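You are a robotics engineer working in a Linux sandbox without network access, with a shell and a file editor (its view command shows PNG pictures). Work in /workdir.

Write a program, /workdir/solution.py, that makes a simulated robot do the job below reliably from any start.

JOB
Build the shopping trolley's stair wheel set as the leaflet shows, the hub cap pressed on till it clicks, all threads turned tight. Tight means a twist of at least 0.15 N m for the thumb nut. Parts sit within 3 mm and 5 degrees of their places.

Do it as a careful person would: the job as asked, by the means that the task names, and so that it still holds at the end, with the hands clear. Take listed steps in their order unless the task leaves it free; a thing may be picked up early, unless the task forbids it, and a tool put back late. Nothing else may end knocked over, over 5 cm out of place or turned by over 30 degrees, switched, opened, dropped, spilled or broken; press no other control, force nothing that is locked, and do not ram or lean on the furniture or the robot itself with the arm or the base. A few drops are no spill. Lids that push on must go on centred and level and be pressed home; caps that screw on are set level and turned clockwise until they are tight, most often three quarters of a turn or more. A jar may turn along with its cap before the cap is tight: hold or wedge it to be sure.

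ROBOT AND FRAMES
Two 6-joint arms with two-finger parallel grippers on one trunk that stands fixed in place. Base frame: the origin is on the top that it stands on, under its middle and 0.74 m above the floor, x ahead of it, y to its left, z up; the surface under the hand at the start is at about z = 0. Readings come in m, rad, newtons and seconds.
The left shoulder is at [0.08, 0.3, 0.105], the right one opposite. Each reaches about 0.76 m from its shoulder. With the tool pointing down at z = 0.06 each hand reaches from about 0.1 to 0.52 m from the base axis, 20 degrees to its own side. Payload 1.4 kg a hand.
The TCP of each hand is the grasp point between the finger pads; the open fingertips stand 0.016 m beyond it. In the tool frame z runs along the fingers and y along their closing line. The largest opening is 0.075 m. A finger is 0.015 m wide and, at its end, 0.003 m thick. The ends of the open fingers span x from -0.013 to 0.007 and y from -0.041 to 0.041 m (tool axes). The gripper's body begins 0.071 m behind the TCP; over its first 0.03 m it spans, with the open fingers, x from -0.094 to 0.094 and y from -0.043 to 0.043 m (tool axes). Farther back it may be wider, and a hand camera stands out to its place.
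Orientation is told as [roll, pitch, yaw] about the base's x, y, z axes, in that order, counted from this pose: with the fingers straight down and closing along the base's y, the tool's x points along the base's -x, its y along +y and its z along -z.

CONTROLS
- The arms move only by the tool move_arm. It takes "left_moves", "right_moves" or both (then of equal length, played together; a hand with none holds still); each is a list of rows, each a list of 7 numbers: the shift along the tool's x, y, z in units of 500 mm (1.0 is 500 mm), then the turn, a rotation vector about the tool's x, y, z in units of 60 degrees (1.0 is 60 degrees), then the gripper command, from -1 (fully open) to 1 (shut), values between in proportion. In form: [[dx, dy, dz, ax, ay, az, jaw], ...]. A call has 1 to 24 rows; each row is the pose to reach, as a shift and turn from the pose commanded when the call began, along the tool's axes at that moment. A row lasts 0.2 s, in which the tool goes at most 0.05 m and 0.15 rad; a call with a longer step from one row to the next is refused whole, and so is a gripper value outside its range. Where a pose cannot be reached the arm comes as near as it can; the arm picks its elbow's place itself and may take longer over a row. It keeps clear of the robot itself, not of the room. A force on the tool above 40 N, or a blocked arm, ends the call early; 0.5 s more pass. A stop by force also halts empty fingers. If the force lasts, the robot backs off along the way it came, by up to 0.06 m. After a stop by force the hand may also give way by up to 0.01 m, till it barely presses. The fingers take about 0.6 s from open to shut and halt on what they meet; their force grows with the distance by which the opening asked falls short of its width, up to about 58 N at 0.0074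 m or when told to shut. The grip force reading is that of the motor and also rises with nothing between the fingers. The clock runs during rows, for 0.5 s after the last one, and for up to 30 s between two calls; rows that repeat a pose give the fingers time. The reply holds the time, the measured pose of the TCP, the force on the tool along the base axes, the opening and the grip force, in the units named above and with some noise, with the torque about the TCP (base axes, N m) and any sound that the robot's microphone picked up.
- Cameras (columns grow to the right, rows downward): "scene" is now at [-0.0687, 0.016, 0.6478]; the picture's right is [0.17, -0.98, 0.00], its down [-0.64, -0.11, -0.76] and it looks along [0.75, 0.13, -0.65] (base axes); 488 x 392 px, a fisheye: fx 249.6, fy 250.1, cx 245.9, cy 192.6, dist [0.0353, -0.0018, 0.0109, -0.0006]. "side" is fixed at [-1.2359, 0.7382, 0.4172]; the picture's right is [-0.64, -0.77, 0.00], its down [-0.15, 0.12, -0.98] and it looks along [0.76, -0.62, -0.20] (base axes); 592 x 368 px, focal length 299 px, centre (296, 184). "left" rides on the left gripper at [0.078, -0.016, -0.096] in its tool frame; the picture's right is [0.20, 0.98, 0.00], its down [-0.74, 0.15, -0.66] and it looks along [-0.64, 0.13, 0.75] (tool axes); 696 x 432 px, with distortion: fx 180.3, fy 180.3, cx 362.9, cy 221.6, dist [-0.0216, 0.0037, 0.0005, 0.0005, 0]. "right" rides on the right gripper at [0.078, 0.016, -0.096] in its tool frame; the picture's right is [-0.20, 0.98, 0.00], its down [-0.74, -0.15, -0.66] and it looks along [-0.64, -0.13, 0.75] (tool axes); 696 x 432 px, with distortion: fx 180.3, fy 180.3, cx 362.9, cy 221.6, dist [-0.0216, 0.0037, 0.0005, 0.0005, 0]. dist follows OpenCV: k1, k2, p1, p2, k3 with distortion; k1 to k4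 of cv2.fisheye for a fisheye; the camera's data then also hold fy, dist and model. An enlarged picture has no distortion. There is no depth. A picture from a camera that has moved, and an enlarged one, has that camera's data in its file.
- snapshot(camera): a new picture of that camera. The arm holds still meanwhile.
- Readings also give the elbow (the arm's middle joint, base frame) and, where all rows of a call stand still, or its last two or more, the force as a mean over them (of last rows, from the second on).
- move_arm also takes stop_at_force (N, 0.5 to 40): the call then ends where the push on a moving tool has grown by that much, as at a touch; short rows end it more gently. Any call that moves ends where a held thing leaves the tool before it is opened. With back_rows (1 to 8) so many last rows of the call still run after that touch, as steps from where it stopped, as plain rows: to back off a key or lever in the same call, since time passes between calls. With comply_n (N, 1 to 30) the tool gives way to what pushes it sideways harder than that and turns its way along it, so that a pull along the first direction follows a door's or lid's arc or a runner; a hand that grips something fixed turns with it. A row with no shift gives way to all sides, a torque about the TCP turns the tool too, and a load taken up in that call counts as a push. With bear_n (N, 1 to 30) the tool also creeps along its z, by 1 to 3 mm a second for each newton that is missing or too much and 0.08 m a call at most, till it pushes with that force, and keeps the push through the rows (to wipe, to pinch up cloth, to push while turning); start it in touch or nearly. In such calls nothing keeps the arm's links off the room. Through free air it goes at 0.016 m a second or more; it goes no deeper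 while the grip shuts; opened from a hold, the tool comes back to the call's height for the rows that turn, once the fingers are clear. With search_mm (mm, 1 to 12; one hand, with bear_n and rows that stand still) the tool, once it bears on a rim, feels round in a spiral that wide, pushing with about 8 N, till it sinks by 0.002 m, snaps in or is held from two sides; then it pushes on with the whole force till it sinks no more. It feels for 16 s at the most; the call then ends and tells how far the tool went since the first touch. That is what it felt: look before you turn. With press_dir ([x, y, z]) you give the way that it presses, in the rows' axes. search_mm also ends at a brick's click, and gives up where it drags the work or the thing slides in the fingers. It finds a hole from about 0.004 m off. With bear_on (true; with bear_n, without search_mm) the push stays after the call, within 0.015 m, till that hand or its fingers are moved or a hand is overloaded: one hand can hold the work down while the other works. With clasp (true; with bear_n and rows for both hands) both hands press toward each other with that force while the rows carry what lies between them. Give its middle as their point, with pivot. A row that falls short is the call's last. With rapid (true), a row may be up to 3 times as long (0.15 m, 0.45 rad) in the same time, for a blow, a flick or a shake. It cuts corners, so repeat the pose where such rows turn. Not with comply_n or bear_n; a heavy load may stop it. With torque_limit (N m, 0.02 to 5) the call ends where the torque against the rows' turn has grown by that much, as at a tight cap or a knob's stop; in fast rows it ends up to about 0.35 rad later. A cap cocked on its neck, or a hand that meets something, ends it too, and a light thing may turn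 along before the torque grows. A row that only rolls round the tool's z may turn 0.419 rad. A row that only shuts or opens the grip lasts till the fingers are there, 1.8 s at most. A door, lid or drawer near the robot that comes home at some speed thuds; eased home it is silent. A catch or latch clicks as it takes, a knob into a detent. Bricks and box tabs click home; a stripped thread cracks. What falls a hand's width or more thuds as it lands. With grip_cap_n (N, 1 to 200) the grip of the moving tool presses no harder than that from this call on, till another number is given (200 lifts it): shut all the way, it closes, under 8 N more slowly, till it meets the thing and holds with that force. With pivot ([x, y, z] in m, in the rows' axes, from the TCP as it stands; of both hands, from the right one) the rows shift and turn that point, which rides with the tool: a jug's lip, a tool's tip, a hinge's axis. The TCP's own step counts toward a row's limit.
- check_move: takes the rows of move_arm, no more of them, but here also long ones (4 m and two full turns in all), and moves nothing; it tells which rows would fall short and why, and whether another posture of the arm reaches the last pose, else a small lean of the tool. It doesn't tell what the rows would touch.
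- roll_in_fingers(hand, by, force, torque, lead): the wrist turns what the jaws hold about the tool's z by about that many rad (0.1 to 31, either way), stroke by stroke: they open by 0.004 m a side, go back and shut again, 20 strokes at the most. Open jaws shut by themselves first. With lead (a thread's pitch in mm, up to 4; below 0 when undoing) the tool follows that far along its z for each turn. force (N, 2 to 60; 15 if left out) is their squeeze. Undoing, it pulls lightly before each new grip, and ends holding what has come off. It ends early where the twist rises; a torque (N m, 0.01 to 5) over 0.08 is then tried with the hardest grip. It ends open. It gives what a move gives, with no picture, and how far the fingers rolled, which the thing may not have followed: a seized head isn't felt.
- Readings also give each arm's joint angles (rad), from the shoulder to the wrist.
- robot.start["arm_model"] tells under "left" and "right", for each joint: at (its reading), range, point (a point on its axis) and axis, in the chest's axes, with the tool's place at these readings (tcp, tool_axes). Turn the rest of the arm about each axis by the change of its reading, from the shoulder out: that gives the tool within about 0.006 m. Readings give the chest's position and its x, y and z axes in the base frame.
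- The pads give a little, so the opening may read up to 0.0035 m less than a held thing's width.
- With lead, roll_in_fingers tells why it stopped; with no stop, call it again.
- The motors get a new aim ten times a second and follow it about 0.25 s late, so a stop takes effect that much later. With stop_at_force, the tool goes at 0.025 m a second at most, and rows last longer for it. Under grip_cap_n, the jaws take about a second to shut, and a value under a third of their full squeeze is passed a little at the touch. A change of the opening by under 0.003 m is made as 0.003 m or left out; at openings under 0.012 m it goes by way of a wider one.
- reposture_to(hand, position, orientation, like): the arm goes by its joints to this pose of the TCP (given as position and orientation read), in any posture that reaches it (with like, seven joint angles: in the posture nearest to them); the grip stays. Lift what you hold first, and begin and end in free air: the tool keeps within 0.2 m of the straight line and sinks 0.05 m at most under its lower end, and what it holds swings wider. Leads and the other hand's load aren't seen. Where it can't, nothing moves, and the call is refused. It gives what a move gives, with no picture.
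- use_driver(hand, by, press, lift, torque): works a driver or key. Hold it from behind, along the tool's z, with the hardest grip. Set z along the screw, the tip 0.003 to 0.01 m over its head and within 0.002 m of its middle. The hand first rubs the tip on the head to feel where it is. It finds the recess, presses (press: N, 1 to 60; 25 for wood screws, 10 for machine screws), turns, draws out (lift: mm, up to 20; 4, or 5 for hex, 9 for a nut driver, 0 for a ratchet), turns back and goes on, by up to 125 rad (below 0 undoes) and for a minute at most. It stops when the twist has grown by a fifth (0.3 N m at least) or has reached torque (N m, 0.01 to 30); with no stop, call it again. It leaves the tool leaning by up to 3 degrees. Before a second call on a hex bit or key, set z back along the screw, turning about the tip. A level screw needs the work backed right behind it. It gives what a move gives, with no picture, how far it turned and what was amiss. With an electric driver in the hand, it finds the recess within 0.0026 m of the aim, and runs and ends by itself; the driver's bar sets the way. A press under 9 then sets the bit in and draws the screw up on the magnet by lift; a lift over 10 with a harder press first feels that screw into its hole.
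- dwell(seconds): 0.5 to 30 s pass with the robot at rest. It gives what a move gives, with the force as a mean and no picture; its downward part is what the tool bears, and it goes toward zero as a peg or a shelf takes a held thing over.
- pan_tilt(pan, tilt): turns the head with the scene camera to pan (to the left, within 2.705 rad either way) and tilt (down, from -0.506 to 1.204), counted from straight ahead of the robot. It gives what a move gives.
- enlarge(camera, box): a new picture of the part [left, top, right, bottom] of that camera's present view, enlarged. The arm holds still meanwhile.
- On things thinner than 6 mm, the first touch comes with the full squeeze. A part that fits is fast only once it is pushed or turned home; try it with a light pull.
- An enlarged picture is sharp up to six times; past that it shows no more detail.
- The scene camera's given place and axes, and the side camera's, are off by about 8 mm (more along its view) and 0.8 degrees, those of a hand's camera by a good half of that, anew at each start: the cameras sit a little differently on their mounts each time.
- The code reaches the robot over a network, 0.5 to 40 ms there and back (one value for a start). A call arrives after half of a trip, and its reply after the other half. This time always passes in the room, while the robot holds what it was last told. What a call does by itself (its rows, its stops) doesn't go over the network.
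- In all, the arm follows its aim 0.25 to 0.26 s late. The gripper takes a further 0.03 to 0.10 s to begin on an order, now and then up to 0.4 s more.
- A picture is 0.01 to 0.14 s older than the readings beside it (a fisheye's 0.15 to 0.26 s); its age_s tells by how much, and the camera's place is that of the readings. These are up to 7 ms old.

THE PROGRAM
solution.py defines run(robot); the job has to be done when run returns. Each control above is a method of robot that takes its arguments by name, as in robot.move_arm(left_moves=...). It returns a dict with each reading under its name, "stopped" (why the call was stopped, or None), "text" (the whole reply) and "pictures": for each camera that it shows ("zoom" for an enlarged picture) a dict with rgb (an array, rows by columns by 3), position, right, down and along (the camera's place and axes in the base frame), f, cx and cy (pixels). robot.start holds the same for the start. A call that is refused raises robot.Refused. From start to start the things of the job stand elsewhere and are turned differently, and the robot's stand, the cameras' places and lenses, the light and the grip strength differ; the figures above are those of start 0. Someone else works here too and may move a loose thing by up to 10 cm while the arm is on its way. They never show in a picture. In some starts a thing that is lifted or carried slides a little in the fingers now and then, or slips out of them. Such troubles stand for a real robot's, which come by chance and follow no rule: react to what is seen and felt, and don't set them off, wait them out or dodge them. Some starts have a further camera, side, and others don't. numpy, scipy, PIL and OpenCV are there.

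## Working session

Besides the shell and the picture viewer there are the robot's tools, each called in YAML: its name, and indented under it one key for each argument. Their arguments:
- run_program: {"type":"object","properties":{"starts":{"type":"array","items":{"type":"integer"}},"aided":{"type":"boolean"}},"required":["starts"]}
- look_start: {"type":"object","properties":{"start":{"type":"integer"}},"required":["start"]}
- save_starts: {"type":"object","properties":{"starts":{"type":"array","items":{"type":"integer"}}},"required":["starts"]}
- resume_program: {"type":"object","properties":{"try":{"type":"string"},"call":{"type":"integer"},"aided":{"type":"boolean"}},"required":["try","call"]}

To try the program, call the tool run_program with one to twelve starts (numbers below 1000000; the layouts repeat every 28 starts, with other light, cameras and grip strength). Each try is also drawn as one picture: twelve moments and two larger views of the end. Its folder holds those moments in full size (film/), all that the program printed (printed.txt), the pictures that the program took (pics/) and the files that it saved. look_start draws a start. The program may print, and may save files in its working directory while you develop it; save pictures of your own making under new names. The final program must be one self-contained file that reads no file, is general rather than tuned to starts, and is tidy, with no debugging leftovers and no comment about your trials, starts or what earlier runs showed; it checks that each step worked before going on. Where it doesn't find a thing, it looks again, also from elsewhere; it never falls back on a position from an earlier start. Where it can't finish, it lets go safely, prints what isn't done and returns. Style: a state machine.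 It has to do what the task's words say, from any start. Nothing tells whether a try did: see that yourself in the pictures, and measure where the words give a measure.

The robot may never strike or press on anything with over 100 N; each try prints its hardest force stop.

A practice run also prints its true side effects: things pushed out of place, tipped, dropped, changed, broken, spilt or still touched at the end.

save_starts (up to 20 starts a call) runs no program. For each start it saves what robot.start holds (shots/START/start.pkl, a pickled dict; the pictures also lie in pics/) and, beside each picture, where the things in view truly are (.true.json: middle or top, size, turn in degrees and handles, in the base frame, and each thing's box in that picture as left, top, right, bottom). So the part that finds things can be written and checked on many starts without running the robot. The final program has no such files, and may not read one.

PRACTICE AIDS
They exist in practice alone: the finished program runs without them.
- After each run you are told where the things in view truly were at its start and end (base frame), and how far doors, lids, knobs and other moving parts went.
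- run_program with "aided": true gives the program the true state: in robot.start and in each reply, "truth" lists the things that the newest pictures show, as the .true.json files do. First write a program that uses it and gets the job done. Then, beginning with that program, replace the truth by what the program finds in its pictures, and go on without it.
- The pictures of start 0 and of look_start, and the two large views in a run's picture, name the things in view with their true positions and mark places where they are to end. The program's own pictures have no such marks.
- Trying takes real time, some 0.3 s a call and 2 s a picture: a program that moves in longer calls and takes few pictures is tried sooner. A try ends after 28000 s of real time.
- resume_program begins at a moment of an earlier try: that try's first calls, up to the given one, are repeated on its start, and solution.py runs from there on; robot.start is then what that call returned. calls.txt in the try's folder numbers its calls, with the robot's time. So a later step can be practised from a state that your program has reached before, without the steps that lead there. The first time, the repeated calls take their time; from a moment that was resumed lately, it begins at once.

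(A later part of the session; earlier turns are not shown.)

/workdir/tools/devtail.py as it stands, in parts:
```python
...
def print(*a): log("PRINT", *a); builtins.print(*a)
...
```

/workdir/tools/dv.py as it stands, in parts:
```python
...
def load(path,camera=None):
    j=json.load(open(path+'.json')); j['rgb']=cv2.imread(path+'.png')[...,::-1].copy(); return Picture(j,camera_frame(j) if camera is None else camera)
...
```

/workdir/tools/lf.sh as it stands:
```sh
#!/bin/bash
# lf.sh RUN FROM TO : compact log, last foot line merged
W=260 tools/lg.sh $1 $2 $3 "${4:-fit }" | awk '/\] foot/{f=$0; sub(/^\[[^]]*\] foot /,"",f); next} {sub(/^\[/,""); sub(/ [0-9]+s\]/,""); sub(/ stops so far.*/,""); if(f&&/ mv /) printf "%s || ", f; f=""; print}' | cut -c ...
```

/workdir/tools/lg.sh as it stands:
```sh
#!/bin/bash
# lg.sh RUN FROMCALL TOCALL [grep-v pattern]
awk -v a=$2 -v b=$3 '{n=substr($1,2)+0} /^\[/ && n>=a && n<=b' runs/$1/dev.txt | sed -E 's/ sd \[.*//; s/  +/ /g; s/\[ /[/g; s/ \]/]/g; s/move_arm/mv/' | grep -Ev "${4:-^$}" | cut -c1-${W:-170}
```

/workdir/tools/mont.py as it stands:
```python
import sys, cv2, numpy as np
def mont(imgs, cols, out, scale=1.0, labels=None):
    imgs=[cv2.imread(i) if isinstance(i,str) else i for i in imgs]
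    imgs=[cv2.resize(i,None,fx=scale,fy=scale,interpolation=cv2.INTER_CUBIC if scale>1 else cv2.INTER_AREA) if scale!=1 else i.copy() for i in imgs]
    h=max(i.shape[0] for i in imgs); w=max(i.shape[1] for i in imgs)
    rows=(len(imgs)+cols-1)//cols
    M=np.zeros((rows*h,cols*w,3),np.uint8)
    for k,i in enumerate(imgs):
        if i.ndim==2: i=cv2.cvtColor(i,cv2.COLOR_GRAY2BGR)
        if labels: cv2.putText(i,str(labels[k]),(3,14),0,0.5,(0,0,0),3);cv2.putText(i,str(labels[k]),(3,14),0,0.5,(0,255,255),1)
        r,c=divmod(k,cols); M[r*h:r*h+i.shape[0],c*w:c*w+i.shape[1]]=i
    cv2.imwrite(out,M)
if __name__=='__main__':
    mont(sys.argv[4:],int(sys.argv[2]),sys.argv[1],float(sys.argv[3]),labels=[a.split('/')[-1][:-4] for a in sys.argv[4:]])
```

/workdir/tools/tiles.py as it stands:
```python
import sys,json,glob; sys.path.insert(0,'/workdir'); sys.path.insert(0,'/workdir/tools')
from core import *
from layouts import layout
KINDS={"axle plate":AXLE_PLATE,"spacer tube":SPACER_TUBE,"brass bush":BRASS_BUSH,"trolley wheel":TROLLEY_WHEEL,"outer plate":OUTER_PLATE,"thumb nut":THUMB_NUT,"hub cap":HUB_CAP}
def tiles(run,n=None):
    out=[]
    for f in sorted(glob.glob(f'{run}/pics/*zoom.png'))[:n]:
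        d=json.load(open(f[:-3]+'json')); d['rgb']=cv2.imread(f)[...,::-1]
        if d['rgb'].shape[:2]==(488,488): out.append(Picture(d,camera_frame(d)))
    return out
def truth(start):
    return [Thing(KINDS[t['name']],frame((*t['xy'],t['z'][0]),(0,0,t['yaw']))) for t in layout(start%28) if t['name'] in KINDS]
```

```bash
cd /workdir; grep -n "STATE.*hub cap" runs/027_start105/dev.txt | head -12; W2=230 tools/lf.sh 027_start105 1020 1075
```

```text
1758:[1000 1156s] STATE approach hub cap
1767:[1008 1166s] STATE grasp hub cap
1775:[1014 1173s] STATE bring hub cap
1781:[1019 1178s] STATE align hub cap
1806:[1030 1184s] STATE enter hub cap
1818:[1033 1188s] STATE push_home hub cap
1837:[1040 1195s] STATE release hub cap
1841:[1042 1197s] STATE inspect hub cap
1845:[1043 1197s] STATE regrip hub cap
1854:[1051 1206s] STATE push_home hub cap
1873:[1058 1213s] STATE release hub cap
1877:[1060 1216s] STATE inspect hub cap
1020 mv 3 [234.2 171.2 90.9] F [0.0, -2.0, 3.0] M [0.06, 0.03, 0.0] w 32.6 46.0 
[-1.38 0.71 73.16 0.15 0.08 0.02] push 3.0 || 1022 mv 2 [236.4 171.4 89.6] F [-1.6, -0.6, 0.8] M [0.02, 0.05, 0.04] w 32.6 46.4 
[1.16 0.14 71.88 0.05 0. 0.19] push 0.8 || 1024 mv 2 [235. 171.9 87.7] F [0.8, 0.4, 0.3] M [0.02, 0.02, -0.02] w 32.6 46.4 
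[0.88 1.54 69.9 0.22 0.07 -0.01] push 0.3 || 1026 mv 2 [234.2 169.8 88.] F [-0.6, -0.6, 0.1] M [0.0, 0.06, -0.01] w 32.6 46.1 
[-1.23 0.04 70.33 -0.1 0.02 -0.1] push 0.1 || 1028 mv 2 [235. 170.6 88.] F [-0.6, 0.1, -0.8] M [0.02, 0.01, 0.01] w 32.6 46.1 
1030 held [7.59 -0.12 19.67 -61.03 -138.65 15.81] moved [0.15 -0.04 -0.01]
1030 STATE enter hub cap
[-0.62 0.06 70.13 -0.05 -0.03 0.06] push -0.8 || 1031 mv 2 [236.1 170.4 87.1] F [-0.6, -0.3, 0.2] M [0.0, 0.03, 0.04] w 32.6 46.2 
[0.3 -0.65 69.29 -0.25 -0.06 0.11] push 0.2 || 1032 mv 2 [235.8 170.4 85.] F [0.4, 0.4, 1.1] M [0.03, 0.02, 0.01] w 32.6 45.8 
[0.01 -0.51 67.18 -0.25 -0.06 -0.] push 1.1 || 1033 mv 2 [235.9 170.6 82.6] F [0.1, 0.0, 0.6] M [-0.02, 0.04, -0.03] w 32.6 46.5 
1033 STATE push_home hub cap
[0.26 -0.29 64.79 -0.18 -0.13 0.06] push 0.6 || 1034 mv 3 [236. 170.8 74.3] F [-0.5, 0.5, 2.0] M [0.04, 0.07, -0.02] w 32.6 45.9 
[0.51 0.02 56.39 0.14 -0.08 0.09] push 2.0 || 1035 mv 2 [236.3 170.1 74.] F [-0.5, 0.2, 4.5] M [-0.02, 0.09, -0.04] w 32.6 46.0 
[0.46 -0.84 56.18 -0.18 -0.15 -0.06] push 4.5 || 1036 mv 2 [236.2 170.1 73.8] F [-1.1, 1.3, 8.1] M [0.02, 0.11, 0.01] w 32.6 46.7 
[0.4 -0.91 56.08 -0.64 -0.38 0.] push 8.1 || 1037 mv 2 [237. 170.2 73.4] F [-3.2, 2.4, 10.2] M [0.01, 0.06, 0.03] w 32.6 46.5 
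[1.23 -1.19 55.71 -0.58 -0.46 -0.06] push 10.2 || 1038 mv 2 [240.1 167.8 72.7] F [-3.4, 1.3, 12.0] M [0.06, 0.09, 0.04] w 32.6 46.1 
[2.95 -4.94 55.2 -1.33 -0.81 -0.23] push 12.0 || 1039 mv 4 [240.1 168.1 74.1] F [-0.1, 0.6, 0.4] M [-0.05, -0.06, -0.02] w 32.6 45.5 
1040 mv 2 [239.9 168. 74.3] F [1.3, -0.6, 0.1] M [-0.01, -0.06, 0.0] w 32.6 45.9 
1040 STATE release hub cap
[2.88 -4.77 56.87 -1.59 -0.94 -0.26] push 0.1 || 1041 mv 1 [239.9 167.9 74.5] F [0.5, 0.0, 0.3] M [-0.04, -0.02, -0.02] w 46.4 0.2 
1042 mv 5 [239. 168.4 103.5] F [0.6, 0.7, -0.7] M [-0.02, -0.04, -0.03] w 46.4 0.0 
1042 STATE inspect hub cap
1043 SITS hub cap [-0.14 0.31 1.26 -0.29 -0.19 -0.] T(10,-2,0.6|z57 y-97)
1043 STATE regrip hub cap
1044 mv 6 [238. 168.3 77.4] F [0.7, 0.0, 0.9] M [0.04, 0.02, -0.02] w 46.4 0.0 
1045 mv 2 [237.4 169.3 74.2] F [-0.7, 0.5, -0.9] M [0.01, 0.0, 0.01] w 46.4 0.1 
1046 mv 2 [237.5 168.3 74.1] F [1.2, 0.2, 1.1] M [0.03, 0.04, 0.03] w 46.4 0.1 
1047 mv 2 [237.7 168.2 74.4] F [-0.1, -0.5, -0.8] M [0.02, 0.01, -0.01] w 46.4 0.0 
1048 mv 2 [238.6 166.7 76.] F [0.3, -0.1, 0.4] M [0.0, 0.0, 0.0] w 46.4 0.1 
1049 mv 2 [238.9 167. 76.3] F [-0.2, -0.7, -0.1] M [0.02, 0.03, 0.0] w 46.4 0.0 
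1050 mv 2 [238.2 167.6 75.7] F [1.3, -0.6, 1.2] M [0.02, 0.02, 0.02] w 46.4 0.1 
1051 mv 1 {'grip_cap_n': 58} [238.3 167.7 75.7] F [-0.6, 0.4, 0.9] M [-0.01, 0.0, -0.02] w 32.2 57.9 
1051 STATE push_home hub cap
[-0.18 0.35 57.26 -0.06 0.04 -0.1] push 0.9 || 1052 mv 2 [238.5 167.6 75.5] F [0.1, -0.3, 4.8] M [0.0, 0.1, -0.02] w 32.2 57.6 
[-0.26 0.62 57.13 0.17 0.04 -0.13] push 4.8 || 1053 mv 2 [238.3 167.3 75.3] F [0.3, 1.0, 6.5] M [0.0, 0.09, -0.04] w 32.2 57.3 
[0.15 0.79 57.06 0.64 0.02 -0.19] push 6.5 || 1054 mv 2 [240.7 166.1 75.2] F [-1.2, 0.8, 8.0] M [0.03, 0.16, -0.02] w 32.2 57.8 
[-0.28 3.63 57.11 1.28 0.05 -0.08] push 8.0 || 1055 mv 2 [240.4 165.7 74.6] F [-3.5, 3.4, 9.8] M [-0.02, 0.06, -0.08] w 32.2 57.6 
[0.25 3.59 56.47 1.2 0.11 0.09] push 9.8 || 1056 mv 2 [242.7 163.4 73.] F [-2.2, 3.2, 9.8] M [0.07, 0.03, -0.04] w 32.2 57.6 
[0.73 6.88 54.97 1.59 0.19 0.04] push 9.8 || 1057 mv 5 [243.3 163.6 75.5] F [0.3, 0.8, 1.3] M [-0.05, -0.03, -0.02] w 32.2 58.1 
1058 mv 2 [243. 164. 75.9] F [0.0, -0.5, -0.6] M [0.01, -0.06, 0.0] w 32.2 57.7 
1058 STATE release hub cap
[0.1 6.85 57.96 1.84 0.14 -0.03] push -0.6 || 1059 mv 1 [243.1 164.1 75.8] F [0.9, -0.3, 0.4] M [-0.02, -0.02, -0.03] w 46.3 0.1 
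1060 mv 5 [242.3 165.2 104.9] F [-0.7, 0.4, -1.3] M [0.01, -0.03, 0.02] w 46.3 0.0 
1060 STATE inspect hub cap
1063 SITS hub cap [-0.26 0.31 1.03 -0.4 -0.26 -0.] T(10,-2,0.1|z57 y-98)
1063 STATE regrip hub cap
1064 mv 6 [242.4 164.2 75.2] F [-0.3, 0.0, -0.8] M [0.01, 0.01, 0.0] w 46.3 0.0 
1065 mv 2 [242.6 164.4 75.2] F [-0.3, 0.6, -0.4] M [-0.03, -0.02, 0.05] w 46.3 0.1 
1066 mv 2 [243.8 163.3 75.1] F [-0.2, -0.3, 1.4] M [0.03, 0.0, 0.03] w 46.3 0.0 
1067 mv 2 [244. 163.3 74.7] F [-0.9, -0.6, 1.6] M [0.02, -0.01, 0.01] w 46.3 0.0 
1068 mv 2 [242.2 162.3 73.7] F [1.1, 0.3, 0.3] M [0.01, 0.01, -0.03] w 46.3 0.1 
1069 mv 2 [242.6 164.3 73.4] F [-1.9, 1.0, -0.6] M [-0.02, -0.02, 0.0] w 46.3 0.1 
1070 mv 2 [243.1 164.2 73.4] F [0.3, 0.4, -0.9] M [0.01, 0.0, 0.05] w 46.3 0.0 
1071 mv 1 {'grip_cap_n': 58} [243.1 164. 73.2] F [-0.7, 0.4, 0.7] M [0.0, 0.0, 0.01] w 32.2 58.0 
1071 STATE push_home hub cap
[-0.31 0.34 57.03 -0.24 0. 0.29] push 0.7 || 1072 mv 2 [243.4 163.9 73.] F [-1.5, -0.9, 1.8] M [0.03, 0.05, 0.06] w 32.2 58.0 
[-0.35 0.71 56.93 0.1 0.08 -0.12] push 1.8 || 1073 mv 2 [243.3 164. 72.8] F [-1.3, 0.3, 4.2] M [0.01, 0.15, 0.03] w 32.2 58.2 
[-0.41 0.79 56.93 0.81 0.03 -0.01] push 4.2 || 1074 mv 2 [249.2 159.5 72.4] F [-3.1, -0.2, 5.0] M [0.1, 0.05, 0.08] w 32.2 58.4 
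[-0.18 8.48 56.84 2.01 -0.35 0.02] push 5.0 || 1075 mv 3 [249.1 159.3 72.9] F [0.4, 0.0, 1.9] M [0.06, 0.04, -0.04] w 32.2 58.1 
```

```bash
cd /workdir; W=260 tools/lg.sh 027_start69 96 122 "XXX" | head -50; W=330 tools/lg.sh 027_start69 630 640 "fit "
```

```text
[98 131s] mv 4 [233.4 335. 95.3] F [1.4, 0.3, 1.0] M [0.0, 0.02, 0.04] w 34.2 0.0 
[99 131s] fit 51 sight<sight_axle match 0.89 n 290 step [-1.07 0.09 0.1 0.01 -0.03 -0.16]
[100 134s] mv 10 [234.8 335.1 43.1] F [-0.5, 0.2, 0.2] M [0.02, 0.04, -0.02] w 34.2 0.0 
[101 134s] mv 2 [234.7 334.6 38.7] F [-1.1, -0.8, 0.0] M [0.01, 0.01, -0.01] w 34.2 0.0 
[102 135s] mv 2 [234.7 335. 39.5] F [0.6, -0.8, -0.5] M [0.04, -0.03, 0.03] w 34.2 0.0 
[103 137s] mv 4 [237.2 334.8 33.6] F [0.9, -0.2, 8.6] M [-0.19, -0.31, -0.01] w 34.2 0.0 
[104 138s] mv 3 [237.1 335.1 32.8] F [-1.2, 0.8, 14.1] M [-0.31, -0.58, -0.02] w 34.0 0.2 
[105 139s] mv 3 [237. 335.1 32.4] F [-2.1, 1.0, 18.5] M [-0.36, -0.86, -0.01] w 34.0 0.1 
[106 140s] mv 3 [236.3 334.4 30.1] F [-4.8, 2.4, 20.4] M [-0.58, -1.12, -0.11] w 34.0 0.1 
[107 141s] mv 2 [236.2 334.3 29.6] F [-4.8, 2.4, 26.1] M [-0.71, -1.43, -0.02] w 33.9 0.0 
[108 142s] mv 2 [234.6 334. 28.3] F [-4.4, 1.8, 27.0] M [-0.77, -1.53, -0.02] w 33.9 0.2 
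[109 143s] mv 2 [234.3 334. 27.9] F [-5.0, 2.5, 30.4] M [-0.83, -1.57, -0.04] w 33.9 0.1 
[110 144s] mv 1 {'grip_cap_n': 30} [236.7 332.4 28.1] F [-1.4, -0.2, 2.1] M [-0.04, 0.04, 0.01] w 19.2 0.1 stopped in row 1 (left hand): the force on the tool passed its limit at 46 N (the readings are from after the stop); the commanded pose is now the measur
[110 144s] PRINT In 'arrange': stopped in row 1 (left hand): the force on the tool passed its limit at 46 N (the readings are from after the stop); the commanded pose is now the measured one.
[110 144s] STATE recover 
[111 145s] mv 2 [238. 332.6 27.6] F [-2.7, 0.3, 2.4] M [-0.02, -0.14, -0.01] w 14.6 28.0 stops so far: 1, the hardest at 46 N
[112 146s] mv 2 [238.6 333. 27.7] F [-1.9, -0.1, 3.5] M [-0.05, -0.36, -0.01] w 14.6 28.0 stops so far: 1, the hardest at 46 N
[113 147s] mv 1 [238.6 332.8 27.7] F [-3.0, 1.0, 1.5] M [-0.03, -0.11, -0.03] w 28.6 0.1 stops so far: 1, the hardest at 46 N
[114 150s] mv 14 [238.2 331.5 123.7] F [-0.2, 0.8, -1.1] M [0.01, -0.06, 0.0] w 28.6 0.1 stops so far: 1, the hardest at 46 N
[115 151s] mv 2 [384. -300.2 333.5] F [-0.6, 1.0, -1.5] M [0.01, -0.02, -0.04] w 75.0 0.2 stops so far: 1, the hardest at 46 N
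[115 151s] STATE choose 
[115 151s] STATE approach spacer tube
[117 156s] mv 21 [107.7 0.2 89.7] F [0.3, 0.4, 0.3] M [-0.04, 0.01, -0.02] w 41.6 0.0 stops so far: 1, the hardest at 46 N
[118 156s] fit 52 sight<approach match 0.38 n 41 step [0.71 0.47 0.04 0. -0.01 -0.]
[118 156s] fit 53 sight<approach match 0.95 n 103 step [-0.5 0.7 0.41 -0.32 0.04 0.]
[119 157s] mv 2 [107.3 0.5 74.8] F [0.6, -0.8, 2.0] M [0.05, -0.02, 0.0] w 41.6 0.2 stops so far: 1, the hardest at 46 N
[120 158s] mv 3 [106.6 2.5 76.4] F [0.3, -1.4, 0.6] M [-0.03, -0.02, 0.01] w 41.6 0.1 stops so far: 1, the hardest at 46 N
[121 159s] mv 2 [104.6 4.9 79.2] F [0.3, 0.3, -0.4] M [0.01, 0.0, 0.01] w 41.6 0.0 stops so far: 1, the hardest at 46 N
[122 160s] mv 2 [104.3 3.1 81.2] F [-0.7, -1.3, 0.2] M [-0.01, 0.02, -0.03] w 41.6 0.0 stops so far: 1, the hardest at 46 N
[630 627s] mv 2 [199.3 288.2 102.3] F [-1.6, 1.4, 0.7] M [0.01, 0.04, -0.01] w 40.7 0.2 stops so far: 1, the hardest at 46 N
[631 628s] mv 2 [199. 288.1 100.6] F [1.2, 1.0, 1.9] M [0.01, 0.02, 0.04] w 40.7 0.0 stops so far: 1, the hardest at 46 N
[631 628s] STATE wind thumb nut
[632 630s] mv 6 {'rapid': True} [200.6 288.5 83.8] F [-0.6, -0.5, 0.9] M [-0.05, -0.01, 0.01] w 40.7 0.0 stops so far: 1, the hardest at 46 N
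[633 630s] mv 2 [200.7 288.8 85.] F [0.4, 0.8, 0.4] M [0.0, -0.02, 0.06] w 40.7 0.1 stops so far: 1, the hardest at 46 N
[634 631s] mv 2 [198.2 288.7 85.5] F [-0.4, -0.8, -0.7] M [0.01, 0.0, 0.04] w 40.7 0.0 stops so far: 1, the hardest at 46 N
[635 633s] mv 1 {'grip_cap_n': 15} [198. 288.6 85.5] F [0.4, 0.1, -0.8] M [-0.03, -0.06, 0.0] w 24.9 12.2 stops so far: 1, the hardest at 46 N
[636 636s] mv 16 {'rapid': True} [197.7 284.4 82.7] F [-2.1, 1.9, 7.1] M [-0.07, -0.08, 0.06] w 24.9 12.3 left hand out of reach, approached as far as the arm can: row 9 (row 9: the arm would meet the robot's body; short by 0.0 m and 0.087 rad) | stops so far: 1, the hardest at 46 N
[636 636s] PRINT In 'wind': the place is out of the left arm's reach.
[636 636s] STATE recover thumb nut
[637 637s] mv 3 [197.5 284.3 83.1] F [-3.1, 0.4, 0.8] M [-0.1, -0.06, 0.04] w 24.9 12.1 stops so far: 1, the hardest at 46 N
[638 638s] mv 2 [197.6 284.3 83.2] F [-1.7, 1.4, 0.0] M [-0.08, -0.06, 0.01] w 24.9 12.1 stops so far: 1, the hardest at 46 N
[639 639s] mv 1 [198.7 283.8 84.2] F [-0.2, 1.6, -1.3] M [-0.04, 0.03, 0.02] w 38.9 0.0 stops so far: 1, the hardest at 46 N
[640 641s] mv 7 [200.8 284.2 129.5] F [-0.6, -0.4, 0.0] M [-0.03, -0.01, 0.04] w 38.9 0.0 stops so far: 1, the hardest at 46 N
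```

```bash
cd /workdir; grep -h "left the tool" runs/02[4-7]*/dev.txt | grep -c PRINT; for d in runs/02[4-7]*; do n=$(grep -n "PRINT.*left the tool" $d/dev.txt | head -3 | cut -d: -f1); for k in $n; do echo "$d $(head -$k $d/dev.txt | grep STATE | tail -1 | cut -c1-60) | $(sed -n "$((k-1))p" $d/dev.txt | sed -E 's/ +/ /g' | cut -c1-130)"; done; done; ls runs/027_start61 | grep -v "^fit" ; ls runs/027_start61/film
```

```text
7
runs/024_start56 [170 208s] STATE bring brass bush | [173 209s] move_arm 18 [177.5 165.2 128.4] F [0.3, -1.1, 2.0] M [-0.02, 0.06, -0.04] w 0.4 0.1 stopped in row 5 (left hand): the h
runs/024_start68 [781 858s] STATE wind thumb nut | [785 868s] move_arm 14 {'rapid': True} [356.4 293.3 74. ] F [-3.4, 0.3, -1.8] M [-0.03, -0.02, -0.01] w 0.0 6.6 stopped in row 13 
runs/024_start81 [326 337s] STATE bring wheel | [328 339s] move_arm 18 [238.1 467.4 127.8] F [2.7, 2.7, 1.2] M [0.01, -0.01, -0.04] w 0.0 0.1 stopped in row 4 (left hand): the he
runs/025_start81 [1022 1222s] STATE wind thumb nut | [1026 1232s] move_arm 14 {'rapid': True} [276.7 236.1 86.3] F [0.0, -0.5, 0.4] M [0.06, -0.03, 0.02] w 0.0 39.0 stopped in row 14 
runs/027_start60 [452 479s] STATE grasp outer plate | [461 490s] move_arm 9 [342.8 137.7 56.6] F [0.6, -0.5, 0.2] M [0.0, 0.02, -0.03] w 0.0 45.4 stopped in row 9 (left hand): the held
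runs/027_start61 [236 266s] STATE bring brass bush | [239 268s] move_arm 19 [275.1 161.6 131.4] F [0.2, 0.0, -0.2] M [0.03, 0.0, -0.02] w 0.0 41.5 stopped in row 5 (left hand): the he
runs/027_start63 [423 445s] STATE bring outer plate | [425 447s] move_arm 16 [354. 107.8 121.1] F [-0.9, 0.7, -2.7] M [-0.01, -0.06, 0.05] w 0.0 38.4 stopped in row 4 (left hand): the 
calls.txt
ckpt.pkl
dev.txt
film
film.png
pics
printed.txt
solution.py
00_0s.png
01_49s.png
02_86s.png
03_109s.png
04_144s.png
05_200s.png
06_249s.png
07_348s.png
08_432s.png
09_536s.png
10_735s.png
11_779s.png
```

```bash
cd /workdir; python3 -c "
from PIL import Image
im=Image.open('runs/027_start61/film/07_348s.png'); print(im.size)"; ls runs/027_start61/pics | sed -n '120,150p' | tr '\n' ' '; W=200 tools/lg.sh 027_start61 228 262 "fit " | head -40
```

```text
(640, 400)
139_zoom.png 141_zoom.json 141_zoom.png 142_zoom.json 142_zoom.png 146_zoom.json 146_zoom.png 147_zoom.json 147_zoom.png 149_zoom.json 149_zoom.png 153_zoom.json 153_zoom.png 160_zoom.json 160_zoom.png 168_zoom.json 168_zoom.png 171_zoom.json 171_zoom.png 172_zoom.json 172_zoom.png 175_zoom.json 175_zoom.png 177_zoom.json 177_zoom.png 179_zoom.json 179_zoom.png 181_zoom.json 181_zoom.png 183_zoom.json 183_zoom.png [228 258s] mv 4 [268. 126.9 56.7] F [0.5, -0.2, 0.6] M [0.04, 0.01, 0.07] w 31.7 0.0 
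[229 259s] mv 2 [265. 128.9 53.3] F [2.1, -0.7, 0.5] M [0.02, 0.0, 0.01] w 31.7 0.0 
[230 260s] mv 2 [266.5 127.5 52.7] F [1.8, -0.2, 0.0] M [0.08, 0.02, 0.03] w 31.7 0.0 
[231 260s] mv 2 [265.3 128.3 53.7] F [-1.4, 0.1, 0.1] M [-0.02, 0.02, 0.0] w 31.7 0.0 
[232 262s] mv 2 [266.4 127.4 55.2] F [-2.1, 1.4, -1.5] M [-0.02, -0.01, -0.03] w 31.7 0.1 
[233 262s] mv 2 [266.2 127.9 54.7] F [1.2, -0.7, 0.1] M [-0.01, 0.0, -0.01] w 31.7 0.0 
[234 263s] mv 1 {'grip_cap_n': 50} [265.8 128.4 53.9] F [-0.8, 0.6, -0.2] M [-0.03, 0.01, 0.03] w 12.5 54.4 
[235 266s] mv 9 [265.7 128.6 85.6] F [-1.2, 0.1, -0.9] M [-0.02, 0.0, -0.01] w 12.5 53.2 
[236 266s] held [0.89 0.05 40.66 -60.41 -169.25 0.23] moved [0.6 0.05 -0.05]
[236 266s] STATE bring brass bush
[237 266s] check: left hand would fall short: row 4 (row 4: the arm would meet the robot's body; short by 0.007 m and 0.0 rad; no clear posture reaches the last pose from here; it does with the tool t
[239 268s] mv 19 [275.1 161.6 131.4] F [0.2, 0.0, -0.2] M [0.03, 0.0, -0.02] w 0.0 41.5 stopped in row 5 (left hand): the held thing left the tool; the commanded pose is now the measured one stopped i
[239 268s] PRINT In 'bring': stopped in row 5 (left hand): the held thing left the tool; the commanded pose is now the measured one.
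[239 268s] STATE recover brass bush
[240 269s] mv 2 [275. 161.6 131.5] F [0.3, -0.4, 1.0] M [0.0, 0.01, 0.0] w 0.0 41.5 
[241 270s] mv 2 [275. 161.6 131.5] F [-0.5, -0.4, 0.5] M [-0.01, 0.04, 0.01] w 0.0 41.9 
[242 271s] mv 1 [274.9 161.5 131.5] F [0.6, 0.1, -0.5] M [-0.01, -0.03, -0.01] w 14.1 0.0 
[243 272s] mv 2 [275.1 161.8 131.5] F [-0.4, -1.3, -0.5] M [-0.04, 0.0, -0.02] w 14.1 0.0 
[244 273s] mv 2 [384.6 -300.1 334.3] F [-0.3, 0.6, -1.1] M [0.01, -0.02, 0.01] w 75.0 0.1 
[244 273s] STATE choose brass bush
[244 273s] STATE search 
[245 276s] mv 16 [375. 299.2 327.7] F [0.2, -0.7, 1.1] M [-0.04, 0.11, -0.01] w 14.1 0.1 
[246 278s] pan_tilt {'pan': 1.3, 'tilt': 0.78} [375. 299.2 327.7] F [-0.4, -0.3, 0.0] M [-0.02, 0.03, 0.03] w 14.1 0.0 
[248 279s] pan_tilt {'pan': 0.65, 'tilt': 0.78} [375. 299.2 327.7] F [0.4, -0.1, -0.4] M [-0.02, 0.01, -0.01] w 14.1 0.1 
[250 281s] pan_tilt {'pan': 0, 'tilt': 0.78} [375. 299.2 327.8] F [-0.1, -0.9, 0.4] M [0.0, 0.01, 0.03] w 14.1 0.1 
[252 282s] pan_tilt {'pan': -0.65, 'tilt': 0.78} [375. 299.3 327.8] F [0.1, -0.5, -0.1] M [-0.01, 0.03, 0.02] w 14.1 0.1 
[254 284s] pan_tilt {'pan': -1.3, 'tilt': 0.78} [375. 299.3 327.8] F [0.0, -0.8, 0.3] M [0.01, 0.0, -0.01] w 14.1 0.0 
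[256 285s] pan_tilt {'pan': -0.9, 'tilt': 1.13} [375. 299.3 327.8] F [0.1, -0.6, -0.8] M [-0.02, 0.02, -0.02] w 14.1 0.1 
[258 287s] pan_tilt {'pan': 0, 'tilt': 1.13} [375. 299.3 327.9] F [0.2, -0.4, 0.1] M [0.0, 0.02, 0.03] w 14.1 0.0 
[260 288s] pan_tilt {'pan': 0.9, 'tilt': 1.13} [375. 299.3 327.9] F [-0.4, -0.3, -0.6] M [-0.01, 0.0, 0.01] w 14.1 0.0 
[261 288s] leads [('brass', 'T(14,1,0.0|z12 y-92)'), ('brass', 'T(13,-0,0.0|z12 y-92)'), ('brass', 'T(7,-5,5.0|z7 y-55)'), ('brass', 'T(4,-9,5.0|z7 y-55)'), ('brass', 'T(29,-234,0.0|z12 y-92)'), ('bra
[261 288s] STATE choose 
[261 288s] STATE verify 
[261 288s] STATE choose 
[261 288s] STATE verify 
[261 288s] STATE choose 
[261 288s] STATE verify 
[261 288s] STATE choose 
[261 288s] STATE verify 
[261 288s] STATE choose 
```

View /workdir/runs/027_start61/film/07_348s.png

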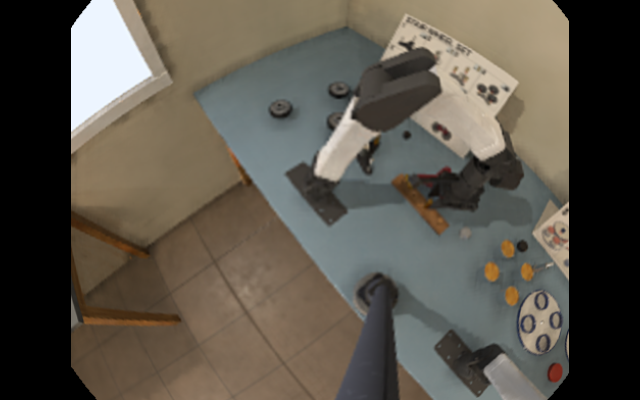

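```bash
cd /workdir; ls runs/027_start61/pics | grep png | awk -F_ '$1>=245 && $1<=352' | tr '\n' ' '; python3 tools/mont.py view/m.png 4 0.6 runs/027_start61/pics/249_zoom.png runs/027_start61/pics/251_zoom.png runs/027_start61/pics/259_zoom.png runs/027_start61/pics/261_zoom.png $(ls runs/027_start61/pics/*png | awk -F'[/_]' '$5>=300 && $5<=351' | sed -n '1~2p' | head -12)
```

```text
249_zoom.png 252_zoom.png 255_zoom.png 265_zoom.png 277_zoom.png 279_zoom.png 281_zoom.png 283_zoom.png 285_zoom.png 287_zoom.png 289_zoom.png 291_zoom.png 295_zoom.png 298_zoom.png 301_zoom.png 303_zoom.png 305_zoom.png 307_zoom.png 309_zoom.png 311_zoom.png 313_zoom.png 316_zoom.png 319_zoom.png 321_zoom.png 322_zoom.png 324_zoom.png 325_zoom.png 327_zoom.png 328_zoom.png 330_zoom.png 331_zoom.png 334_zoom.png 335_zoom.png 337_zoom.png 338_zoom.png 343_zoom.png 351_zoom.png [ WARN:0@0.024] global loadsave.cpp:275 findDecoder imread_('runs/027_start61/pics/251_zoom.png'): can't open/read file: check file path/integrity
[ WARN:0@0.024] global loadsave.cpp:275 findDecoder imread_('runs/027_start61/pics/259_zoom.png'): can't open/read file: check file path/integrity
[ WARN:0@0.024] global loadsave.cpp:275 findDecoder imread_('runs/027_start61/pics/261_zoom.png'): can't open/read file: check file path/integrity
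Traceback (most recent call last):
  File "/workdir/tools/mont.py", line 14, in <module>
    mont(sys.argv[4:],int(sys.argv[2]),sys.argv[1],float(sys.argv[3]),labels=[a.split('/')[-1][:-4] for a in sys.argv[4:]])
    ~~~~^^^^^^^^^^^^^^^^^^^^^^^^^^^^^^^^^^^^^^^^^^^^^^^^^^^^^^^^^^^^^^^^^^^^^^^^^^^^^^^^^^^^^^^^^^^^^^^^^^^^^^^^^^^^^^^^^^^
  File "/workdir/tools/mont.py", line 4, in mont
    imgs=[cv2.resize(i,None,fx=scale,fy=scale,interpolation=cv2.INTER_CUBIC if scale>1 else cv2.INTER_AREA) if scale!=1 else i.copy() for i in imgs]
          ~~~~~~~~~~^^^^^^^^^^^^^^^^^^^^^^^^^^^^^^^^^^^^^^^^^^^^^^^^^^^^^^^^^^^^^^^^^^^^^^^^^^^^^^^^^^^^^^^
cv2.error: OpenCV(4.12.0) /io/opencv/modules/imgproc/src/resize.cpp:4208: error: (-215:Assertion failed) !ssize.empty() in function 'resize'
```

View /workdir/view/m.png

```text
The path /workdir/view/m.png does not exist. Please provide a valid path.
```

```bash
cd /workdir; P=runs/027_start61/pics; python3 tools/mont.py view/m.png 4 0.6 $P/{281,283,289,291,321,322,324,325,327,328,330,331,334,335,337,338}_zoom.png
```

```text
(no output)
```

View /workdir/view/m.png

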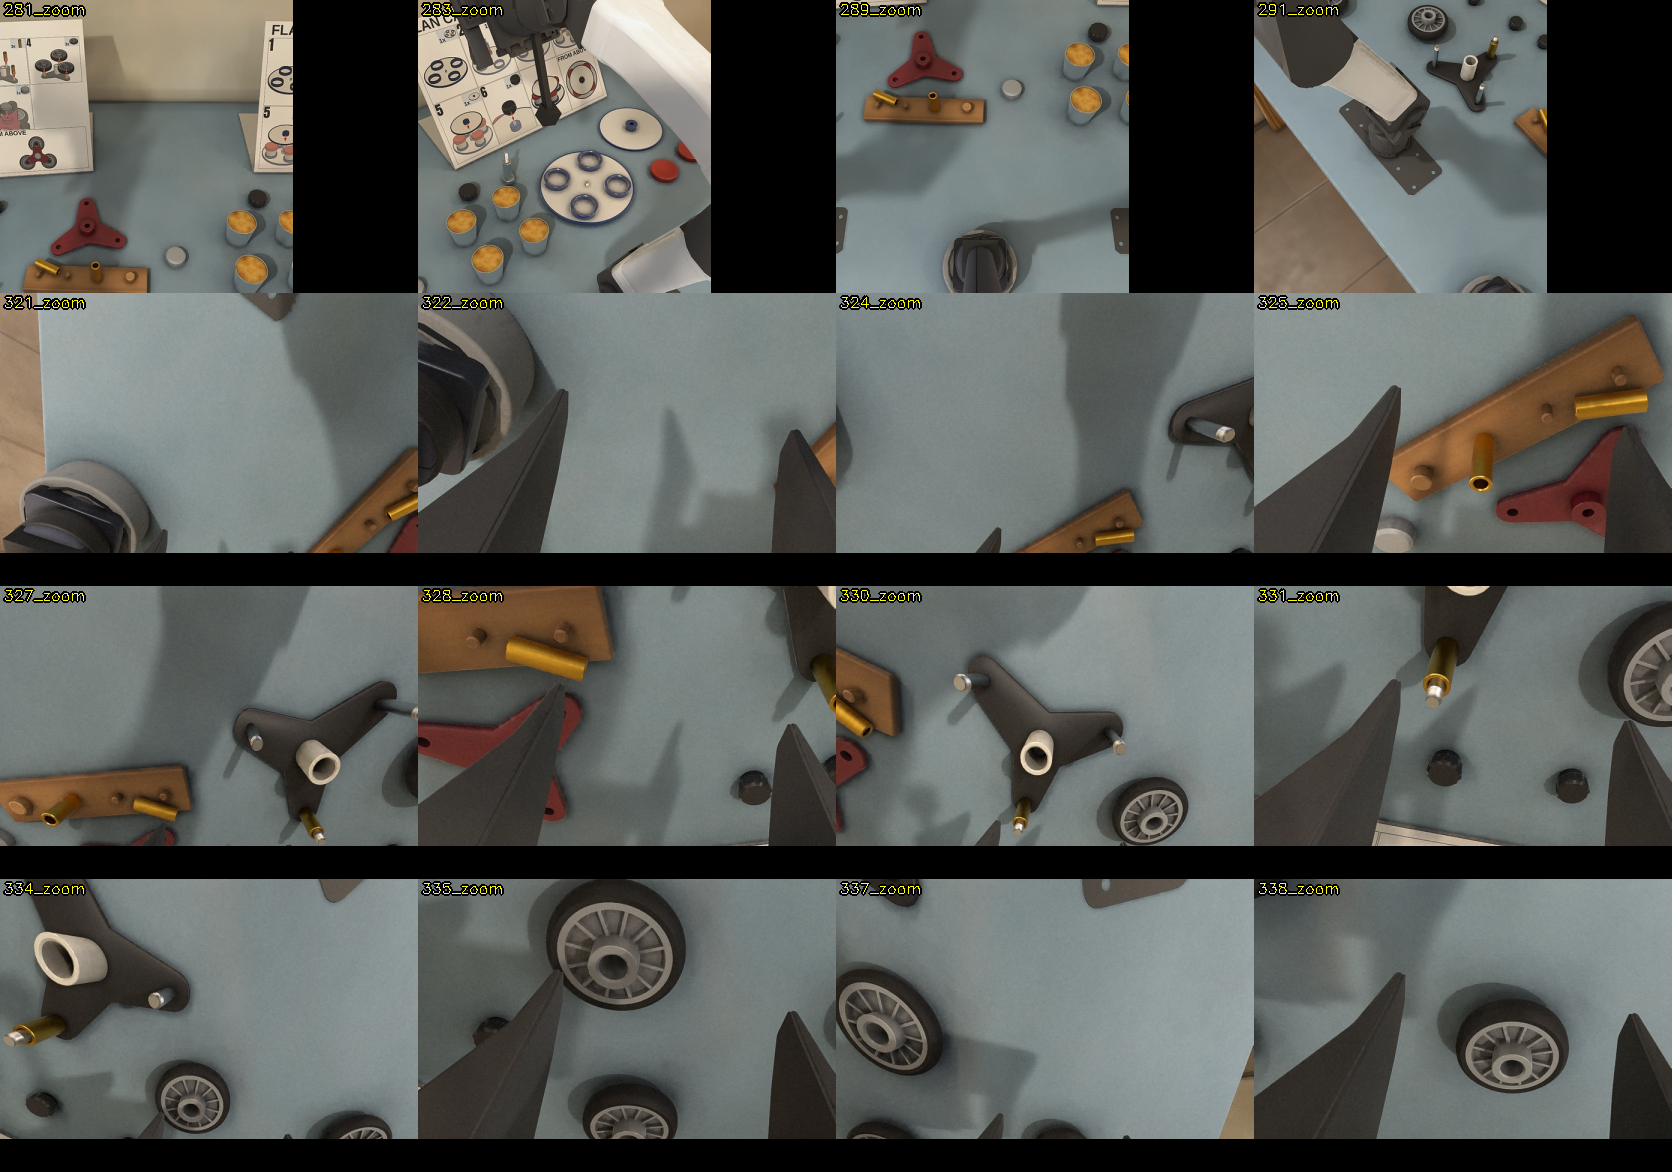

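```bash
cd /workdir; for s in 59 60 63 65 67 69 71 72 105 109; do echo "$s: $(awk '/TWIST/{last=$4" "$5} /STATE choose/{if(last)printf "[%s] ", last; last=""}' runs/027_start$s/dev.txt) | $(grep 'SITS outer' runs/027_start$s/dev.txt | tail -1 | sed -E 's/.*outer plate//; s/ +/ /g')"; done; grep -E "SITS (wheel|outer|brass|spacer)|regrip" runs/027_start59/dev.txt | sed -E 's/ +/ /g' | cut -c1-120; grep -h "heard" runs/027_*/dev.txt | sed -E 's/ +/ /g' | grep snap | cut -c1-150
```

```text
59: [-0.32 0.40] [-0.45 0.33] [-0.74 0.30]  |  [ 0.02 0.01 0.56 0.17 -0.03 -0.06] T(-5,2,0.3|z49 y-11)
60: [-0.93 0.35] [-0.55 0.30] [-1.08 0.27]  |  [-0.07 0.03 0.81 -0.02 -0.05 -0.03] T(-12,-2,0.6|z49 y7)
63: [-1.01 0.31] [-0.53 0.35] [-0.77 0.29]  |  [-0.01 -0.03 0.5 0.07 0.15 -0.06] T(5,0,0.6|z49 y5)
65: [-0.62 0.28] [-0.91 0.29] [-0.67 0.27]  |  [ 0.06 0.11 0.18 0.07 -0.24 0.13] T(-12,2,0.5|z49 y8)
67: [-0.96 0.30] [-1.05 0.31] [-0.79 0.28]  |  [ 0.04 -0.06 0.6 -0. -0.04 -0.03] T(17,-2,0.5|z49 y1)
69: [-0.79 0.27] [-0.79 0.35] [-0.79 0.33]  |  [-0.07 0.01 0.21 0.12 -0.03 0. ] T(-15,-2,0.4|z49 y105)
71: [-0.55 0.31] [-1.22 0.28] [-0.99 0.27]  |  [ 0.14 -0.05 0.65 0.06 -0.13 0.1 ] T(7,-1,0.2|z49 y2)
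72: [-0.50 0.30] [-0.74 0.29] [-0.82 0.32]  |  [-0.05 0.01 0.49 0.15 0.08 -0.06] T(-4,3,0.6|z49 y-6)
105: [-0.84 0.31] [-0.55 0.27] [-0.81 0.27]  |  [-0.04 0.13 0.68 0.09 0.3 0.19] T(10,-0,0.4|z49 y-31)
109: [-0.99 0.30] [-1.05 0.29] [-0.98 0.26]  |  [-0.08 0.04 0.44 0.18 -0.17 -0.03] T(2,-1,0.7|z49 y-18)
[156 193s] SITS spacer tube [ 0.04 -0.38 0.1 -0.31 0.1 0. ] T(-5,1,0.5|z7 y-94)
[195 233s] SITS brass bush [-0.38 -0.05 1.11 0.06 -0.03 -0. ] T(-6,1,1.5|z7 y-59)
[235 274s] SITS brass bush [ 0.09 -0.01 1.18 0.21 0.03 -0. ] T(-6,1,1.0|z7 y-73)
[280 319s] SITS brass bush [ 0.02 0.03 0.71 0.34 -0.05 -0. ] T(-5,0,1.2|z7 y-55)
[323 361s] SITS wheel [ 0.02 0.25 1.97 0.18 -0.01 -0. ] T(-5,1,0.1|z9 y-160)
[368 402s] SITS wheel [ 0.1 0.15 0.59 0.18 -0.09 -0. ] T(-6,1,0.2|z7 y-134)
[410 447s] SITS wheel [ 0.09 -0.03 2.91 0.07 -0.08 -0. ] T(-5,1,0.5|z10 y-158)
[410 447s] STATE regrip wheel
[437 476s] SITS wheel [-0.22 0.21 0.17 -0.01 0.13 -0. ] T(-5,1,0.6|z7 y-158)
[474 511s] SITS outer plate [ 0.02 0.01 0.56 0.17 -0.03 -0.06] T(-5,2,0.3|z49 y-11)
[1043 1243s] move_arm 2 [304.8 162.1 76.8] F [-2.3, 0.4, 16.9] M [0.09, 0.12, 0.0] w 32.8 50.9 heard: snap
[1078 1283s] move_arm 2 [314.9 287.8 75.4] F [2.7, -0.2, 12.9] M [0.08, 0.14, 0.01] w 33.1 45.2 heard: snap
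[1104 1285s] move_arm 2 [288.8 311.9 76.5] F [0.6, 0.6, 18.7] M [0.0, 0.17, -0.05] w 32.9 46.1 heard: snap
[1055 1223s] move_arm 2 [251.1 322.7 75.4] F [-2.1, -1.1, 16.8] M [-0.05, 0.09, 0.05] w 32.6 49.3 heard: snap
[1003 1164s] move_arm 2 [269.6 314.4 74.3] F [-1.4, 0.6, 19.6] M [0.06, -0.03, 0.02] w 32.7 45.9 heard: snap
[1066 1246s] move_arm 2 [253.9 299.4 78.7] F [0.7, 0.8, 14.3] M [-0.34, -0.19, 0.05] w 32.8 53.1 heard: snap
[1099 1265s] move_arm 2 [266.1 328.9 74.3] F [0.0, -0.7, 14.4] M [-0.06, 0.13, 0.02] w 32.9 53.6 heard: snap | stops so far: 1, the hardest at 46 N
[1052 1202s] move_arm 2 [251.4 302.2 77.3] F [2.1, -0.9, 11.8] M [0.14, 0.09, -0.03] w 32.6 51.9 heard: snap
[1189 1378s] move_arm 2 [267.2 275. 73.5] F [0.4, 1.2, 20.3] M [0.03, -0.01, -0.01] w 32.6 52.8 heard: snap
```

```bash
cd /workdir; for s in 59 65 71; do a=$(grep "STATE push_home hub" runs/027_start$s/dev.txt | head -1 | sed -E 's/\[([0-9]+) .*/\1/'); W2=150 tools/lf.sh 027_start$s $((a+1)) $((a+8)) | grep -v STATE; echo; done; python3 - <<'E'
import pickle
s=pickle.load(open('shots/0/start.pkl','rb'))
print(s['arm_model']['left']['range'], s['arm_model']['left']['at'])
E
cat tools/ld.py tools/sub.py
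```

```text
1074 mv 3 [315. 288.3 77.1] F [0.4, -0.9, 2.3] M [0.01, -0.06, -0.02] w 33.1 45.5 
[0.1 -0.05 56.93 0.13 0.02 -0.03] push 2.3 || 1075 mv 2 [315.2 288.7 76.9] F [1.0, 0.2, 4.3] M [-0.02, -0.04, -0.02] w 33.1 45.5 
[0.47 0.17 56.73 0.02 -0.05 0.08] push 4.3 || 1076 mv 2 [315.1 288.7 76.8] F [2.1, -0.2, 8.2] M [0.04, -0.01, -0.01] w 33.1 45.5 
[0.35 0.08 56.6 -0.37 -0.02 0.09] push 8.2 || 1077 mv 2 [315. 288.6 76.5] F [4.3, -1.0, 11.4] M [-0.01, 0.06, 0.05] w 33.1 45.5 
[0.28 0.01 56.29 -0.43 -0.25 0.2] push 11.4 || 1078 mv 2 [314.9 287.8 75.4] F [2.7, -0.2, 12.9] M [0.08, 0.14, 0.01] w 33.1 45.2 heard: snap
[-0.16 -0.64 55.2 -0.43 -0.25 0.03] push 12.9 || 1079 mv 4 [314.6 287.4 76.2] F [1.8, 0.3, 0.3] M [0.02, 0.21, -0.01] w 33.1 45.2 
1080 mv 2 [314.6 287.6 76.3] F [2.2, 1.0, 1.9] M [0.01, 0.22, 0.03] w 33.1 45.4 
[-0.38 -0.71 56.07 -0.58 -0.63 -0.03] push 1.9 || 1081 mv 1 [312.9 287.5 75.2] F [1.2, 0.4, -0.6] M [0.03, 0.01, 0.01] w 46.0 0.1 

996 mv 2 [269.7 315. 80.] F [1.1, 0.2, 0.7] M [-0.04, 0.05, -0.02] w 32.7 46.1 
[0.15 0.23 59.77 0.06 -0.09 0.02] push 0.7 || 997 mv 2 [269.9 314.8 76.9] F [0.8, 0.5, 3.2] M [0.02, 0.0, 0.02] w 32.7 46.1 
[0.22 0.01 56.69 0.07 0.02 0.02] push 3.2 || 998 mv 2 [269.7 315.1 76.7] F [-2.6, -1.8, 3.8] M [0.02, 0.0, 0.09] w 32.7 46.0 
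[0.1 0.22 56.44 -0.17 -0.13 0.02] push 3.8 || 999 mv 2 [269.6 315.2 76.4] F [0.3, -0.2, 9.5] M [0.02, 0.06, 0.04] w 32.7 46.0 
[0.1 0.26 56.11 -0.31 -0.35 0.02] push 9.5 || 1000 mv 2 [269.4 314.9 76.2] F [1.6, -1.4, 11.5] M [0.03, 0.08, 0.02] w 32.7 46.4 
[-0.17 0.01 55.9 -0.3 -0.35 0.02] push 11.5 || 1001 mv 2 [269.4 314.7 75.7] F [1.6, 0.1, 14.3] M [0.01, 0.09, -0.02] w 32.7 46.0 
[-0.17 -0.08 55.41 -0.17 -0.37 -0.09] push 14.3 || 1002 mv 2 [269.4 314.8 75.3] F [-0.6, 0.2, 18.6] M [0.05, 0.11, 0.0] w 32.7 46.1 
[-0.14 -0.02 55.02 -0.19 -0.36 -0.09] push 18.6 || 1003 mv 2 [269.6 314.4 74.3] F [-1.4, 0.6, 19.6] M [0.06, -0.03, 0.02] w 32.7 45.9 heard: snap

1049 mv 3 [251.3 302.2 78.6] F [0.2, -0.6, 3.4] M [0.01, -0.1, 0.02] w 32.6 51.9 
[-0. 0.38 56.76 0.09 -0.09 0.04] push 3.4 || 1050 mv 2 [251.4 302.1 78.5] F [1.4, -0.8, 5.1] M [-0.01, -0.06, 0.03] w 32.6 51.9 
[-0.04 0.29 56.67 0.09 -0.09 0.05] push 5.1 || 1051 mv 2 [251.4 302.2 78.2] F [2.7, -0.3, 10.3] M [-0.02, -0.08, 0.02] w 32.6 52.2 
[0.08 0.29 56.39 0.08 -0.09 0.04] push 10.3 || 1052 mv 2 [251.4 302.2 77.3] F [2.1, -0.9, 11.8] M [0.14, 0.09, -0.03] w 32.6 51.9 heard: snap
[0.09 0.19 55.53 -0.25 -0.1 -0.07] push 11.8 || 1053 mv 3 [251. 301.9 77.7] F [-0.2, 0.3, 0.2] M [0.12, 0.08, -0.06] w 32.6 52.4 
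1054 mv 2 [251. 301.7 77.7] F [1.2, -0.7, 1.3] M [0.09, 0.06, -0.05] w 32.6 52.3 
[-0.63 0.29 55.92 -0.18 0.01 -0.19] push 1.3 || 1055 mv 1 [250.8 301.3 77.4] F [-0.1, 0.7, -0.1] M [-0.02, 0.05, -0.06] w 45.6 0.2 
1056 mv 5 [250.5 300.7 104.7] F [0.3, 0.6, -1.5] M [0.01, -0.04, -0.01] w 45.6 0.0 

[[-2.58309, 3.01942], [-1.53589, 2.05949], [0.0, 0.0], [0.03491, 3.05433], [-1.53589, 1.53589], [0.03491, 3.10669], [-2.05949, 2.05949]] [0.00681, 0.4482, 0.0, 1.34408, 1.37794, 1.56242, 0.00506]
"""load(run) -> namespace of that run's program; job(run, call) -> Job at a checkpoint; fits(run)"""
import os,sys,pickle,glob,json,re,numpy as np,cv2
sys.path.insert(0,'/workdir/tools'); sys.path.insert(0,'/workdir')
import core
from tiles import truth
import io,zlib
class _U(pickle.Unpickler):
    def persistent_load(s,k): return None if k=="@robot" else getattr(core,k)
    def find_class(s,m,n): return getattr(core,n) if hasattr(core,n) and not m.startswith(('numpy','scipy')) else super().find_class(m,n)
def loads(b): return _U(io.BytesIO(zlib.decompress(b))).load()
def ckpts(run): return pickle.load(open(f'/workdir/runs/{run}/ckpt.pkl','rb'))
def job(run,state=None,call=None,nth=0):
    ck=ckpts(run)
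    if call is not None: return loads(ck[call])[0]
    for c in sorted(ck):
        j,name,_=loads(ck[c])
        if name==state:
            if nth==0: return j
            nth-=1
def fits(run): return loads(open(f'/workdir/runs/{run}/fits.bin','rb').read())
def picture(run,rec):
    calls=[int(l.split()[0]) for l in open(f'/workdir/runs/{run}/calls.txt') if 'enlarge' in l]
    files=sorted(glob.glob(f"/workdir/runs/{run}/pics/*_zoom.png"),key=lambda f:int(os.path.basename(f).split('_')[0]))
    f=files[len(files)-len(calls)+calls.index(rec['call'])]
    d=json.load(open(f[:-3]+'json')); d['rgb']=cv2.imread(f)[...,::-1]
    return core.Picture(d,rec['camera'])
np.set_printoptions(precision=1,suppress=True,linewidth=200)
def sub(f,a,b,n=1):
    f='/workdir/'+f if not f.startswith('/') else f
    s=open(f).read(); assert s.count(a)>=1,('missing',f,a); assert n==0 or s.count(a)==n,('count',s.count(a),a); open(f,'w').write(s.replace(a,b))
def cut(f,a,b,new):
    "replace from a up to (not including) b"
    f='/workdir/'+f; s=open(f).read(); i=s.index(a); j=s.index(b,i+1); open(f,'w').write(s[:i]+new+s[j:])
```

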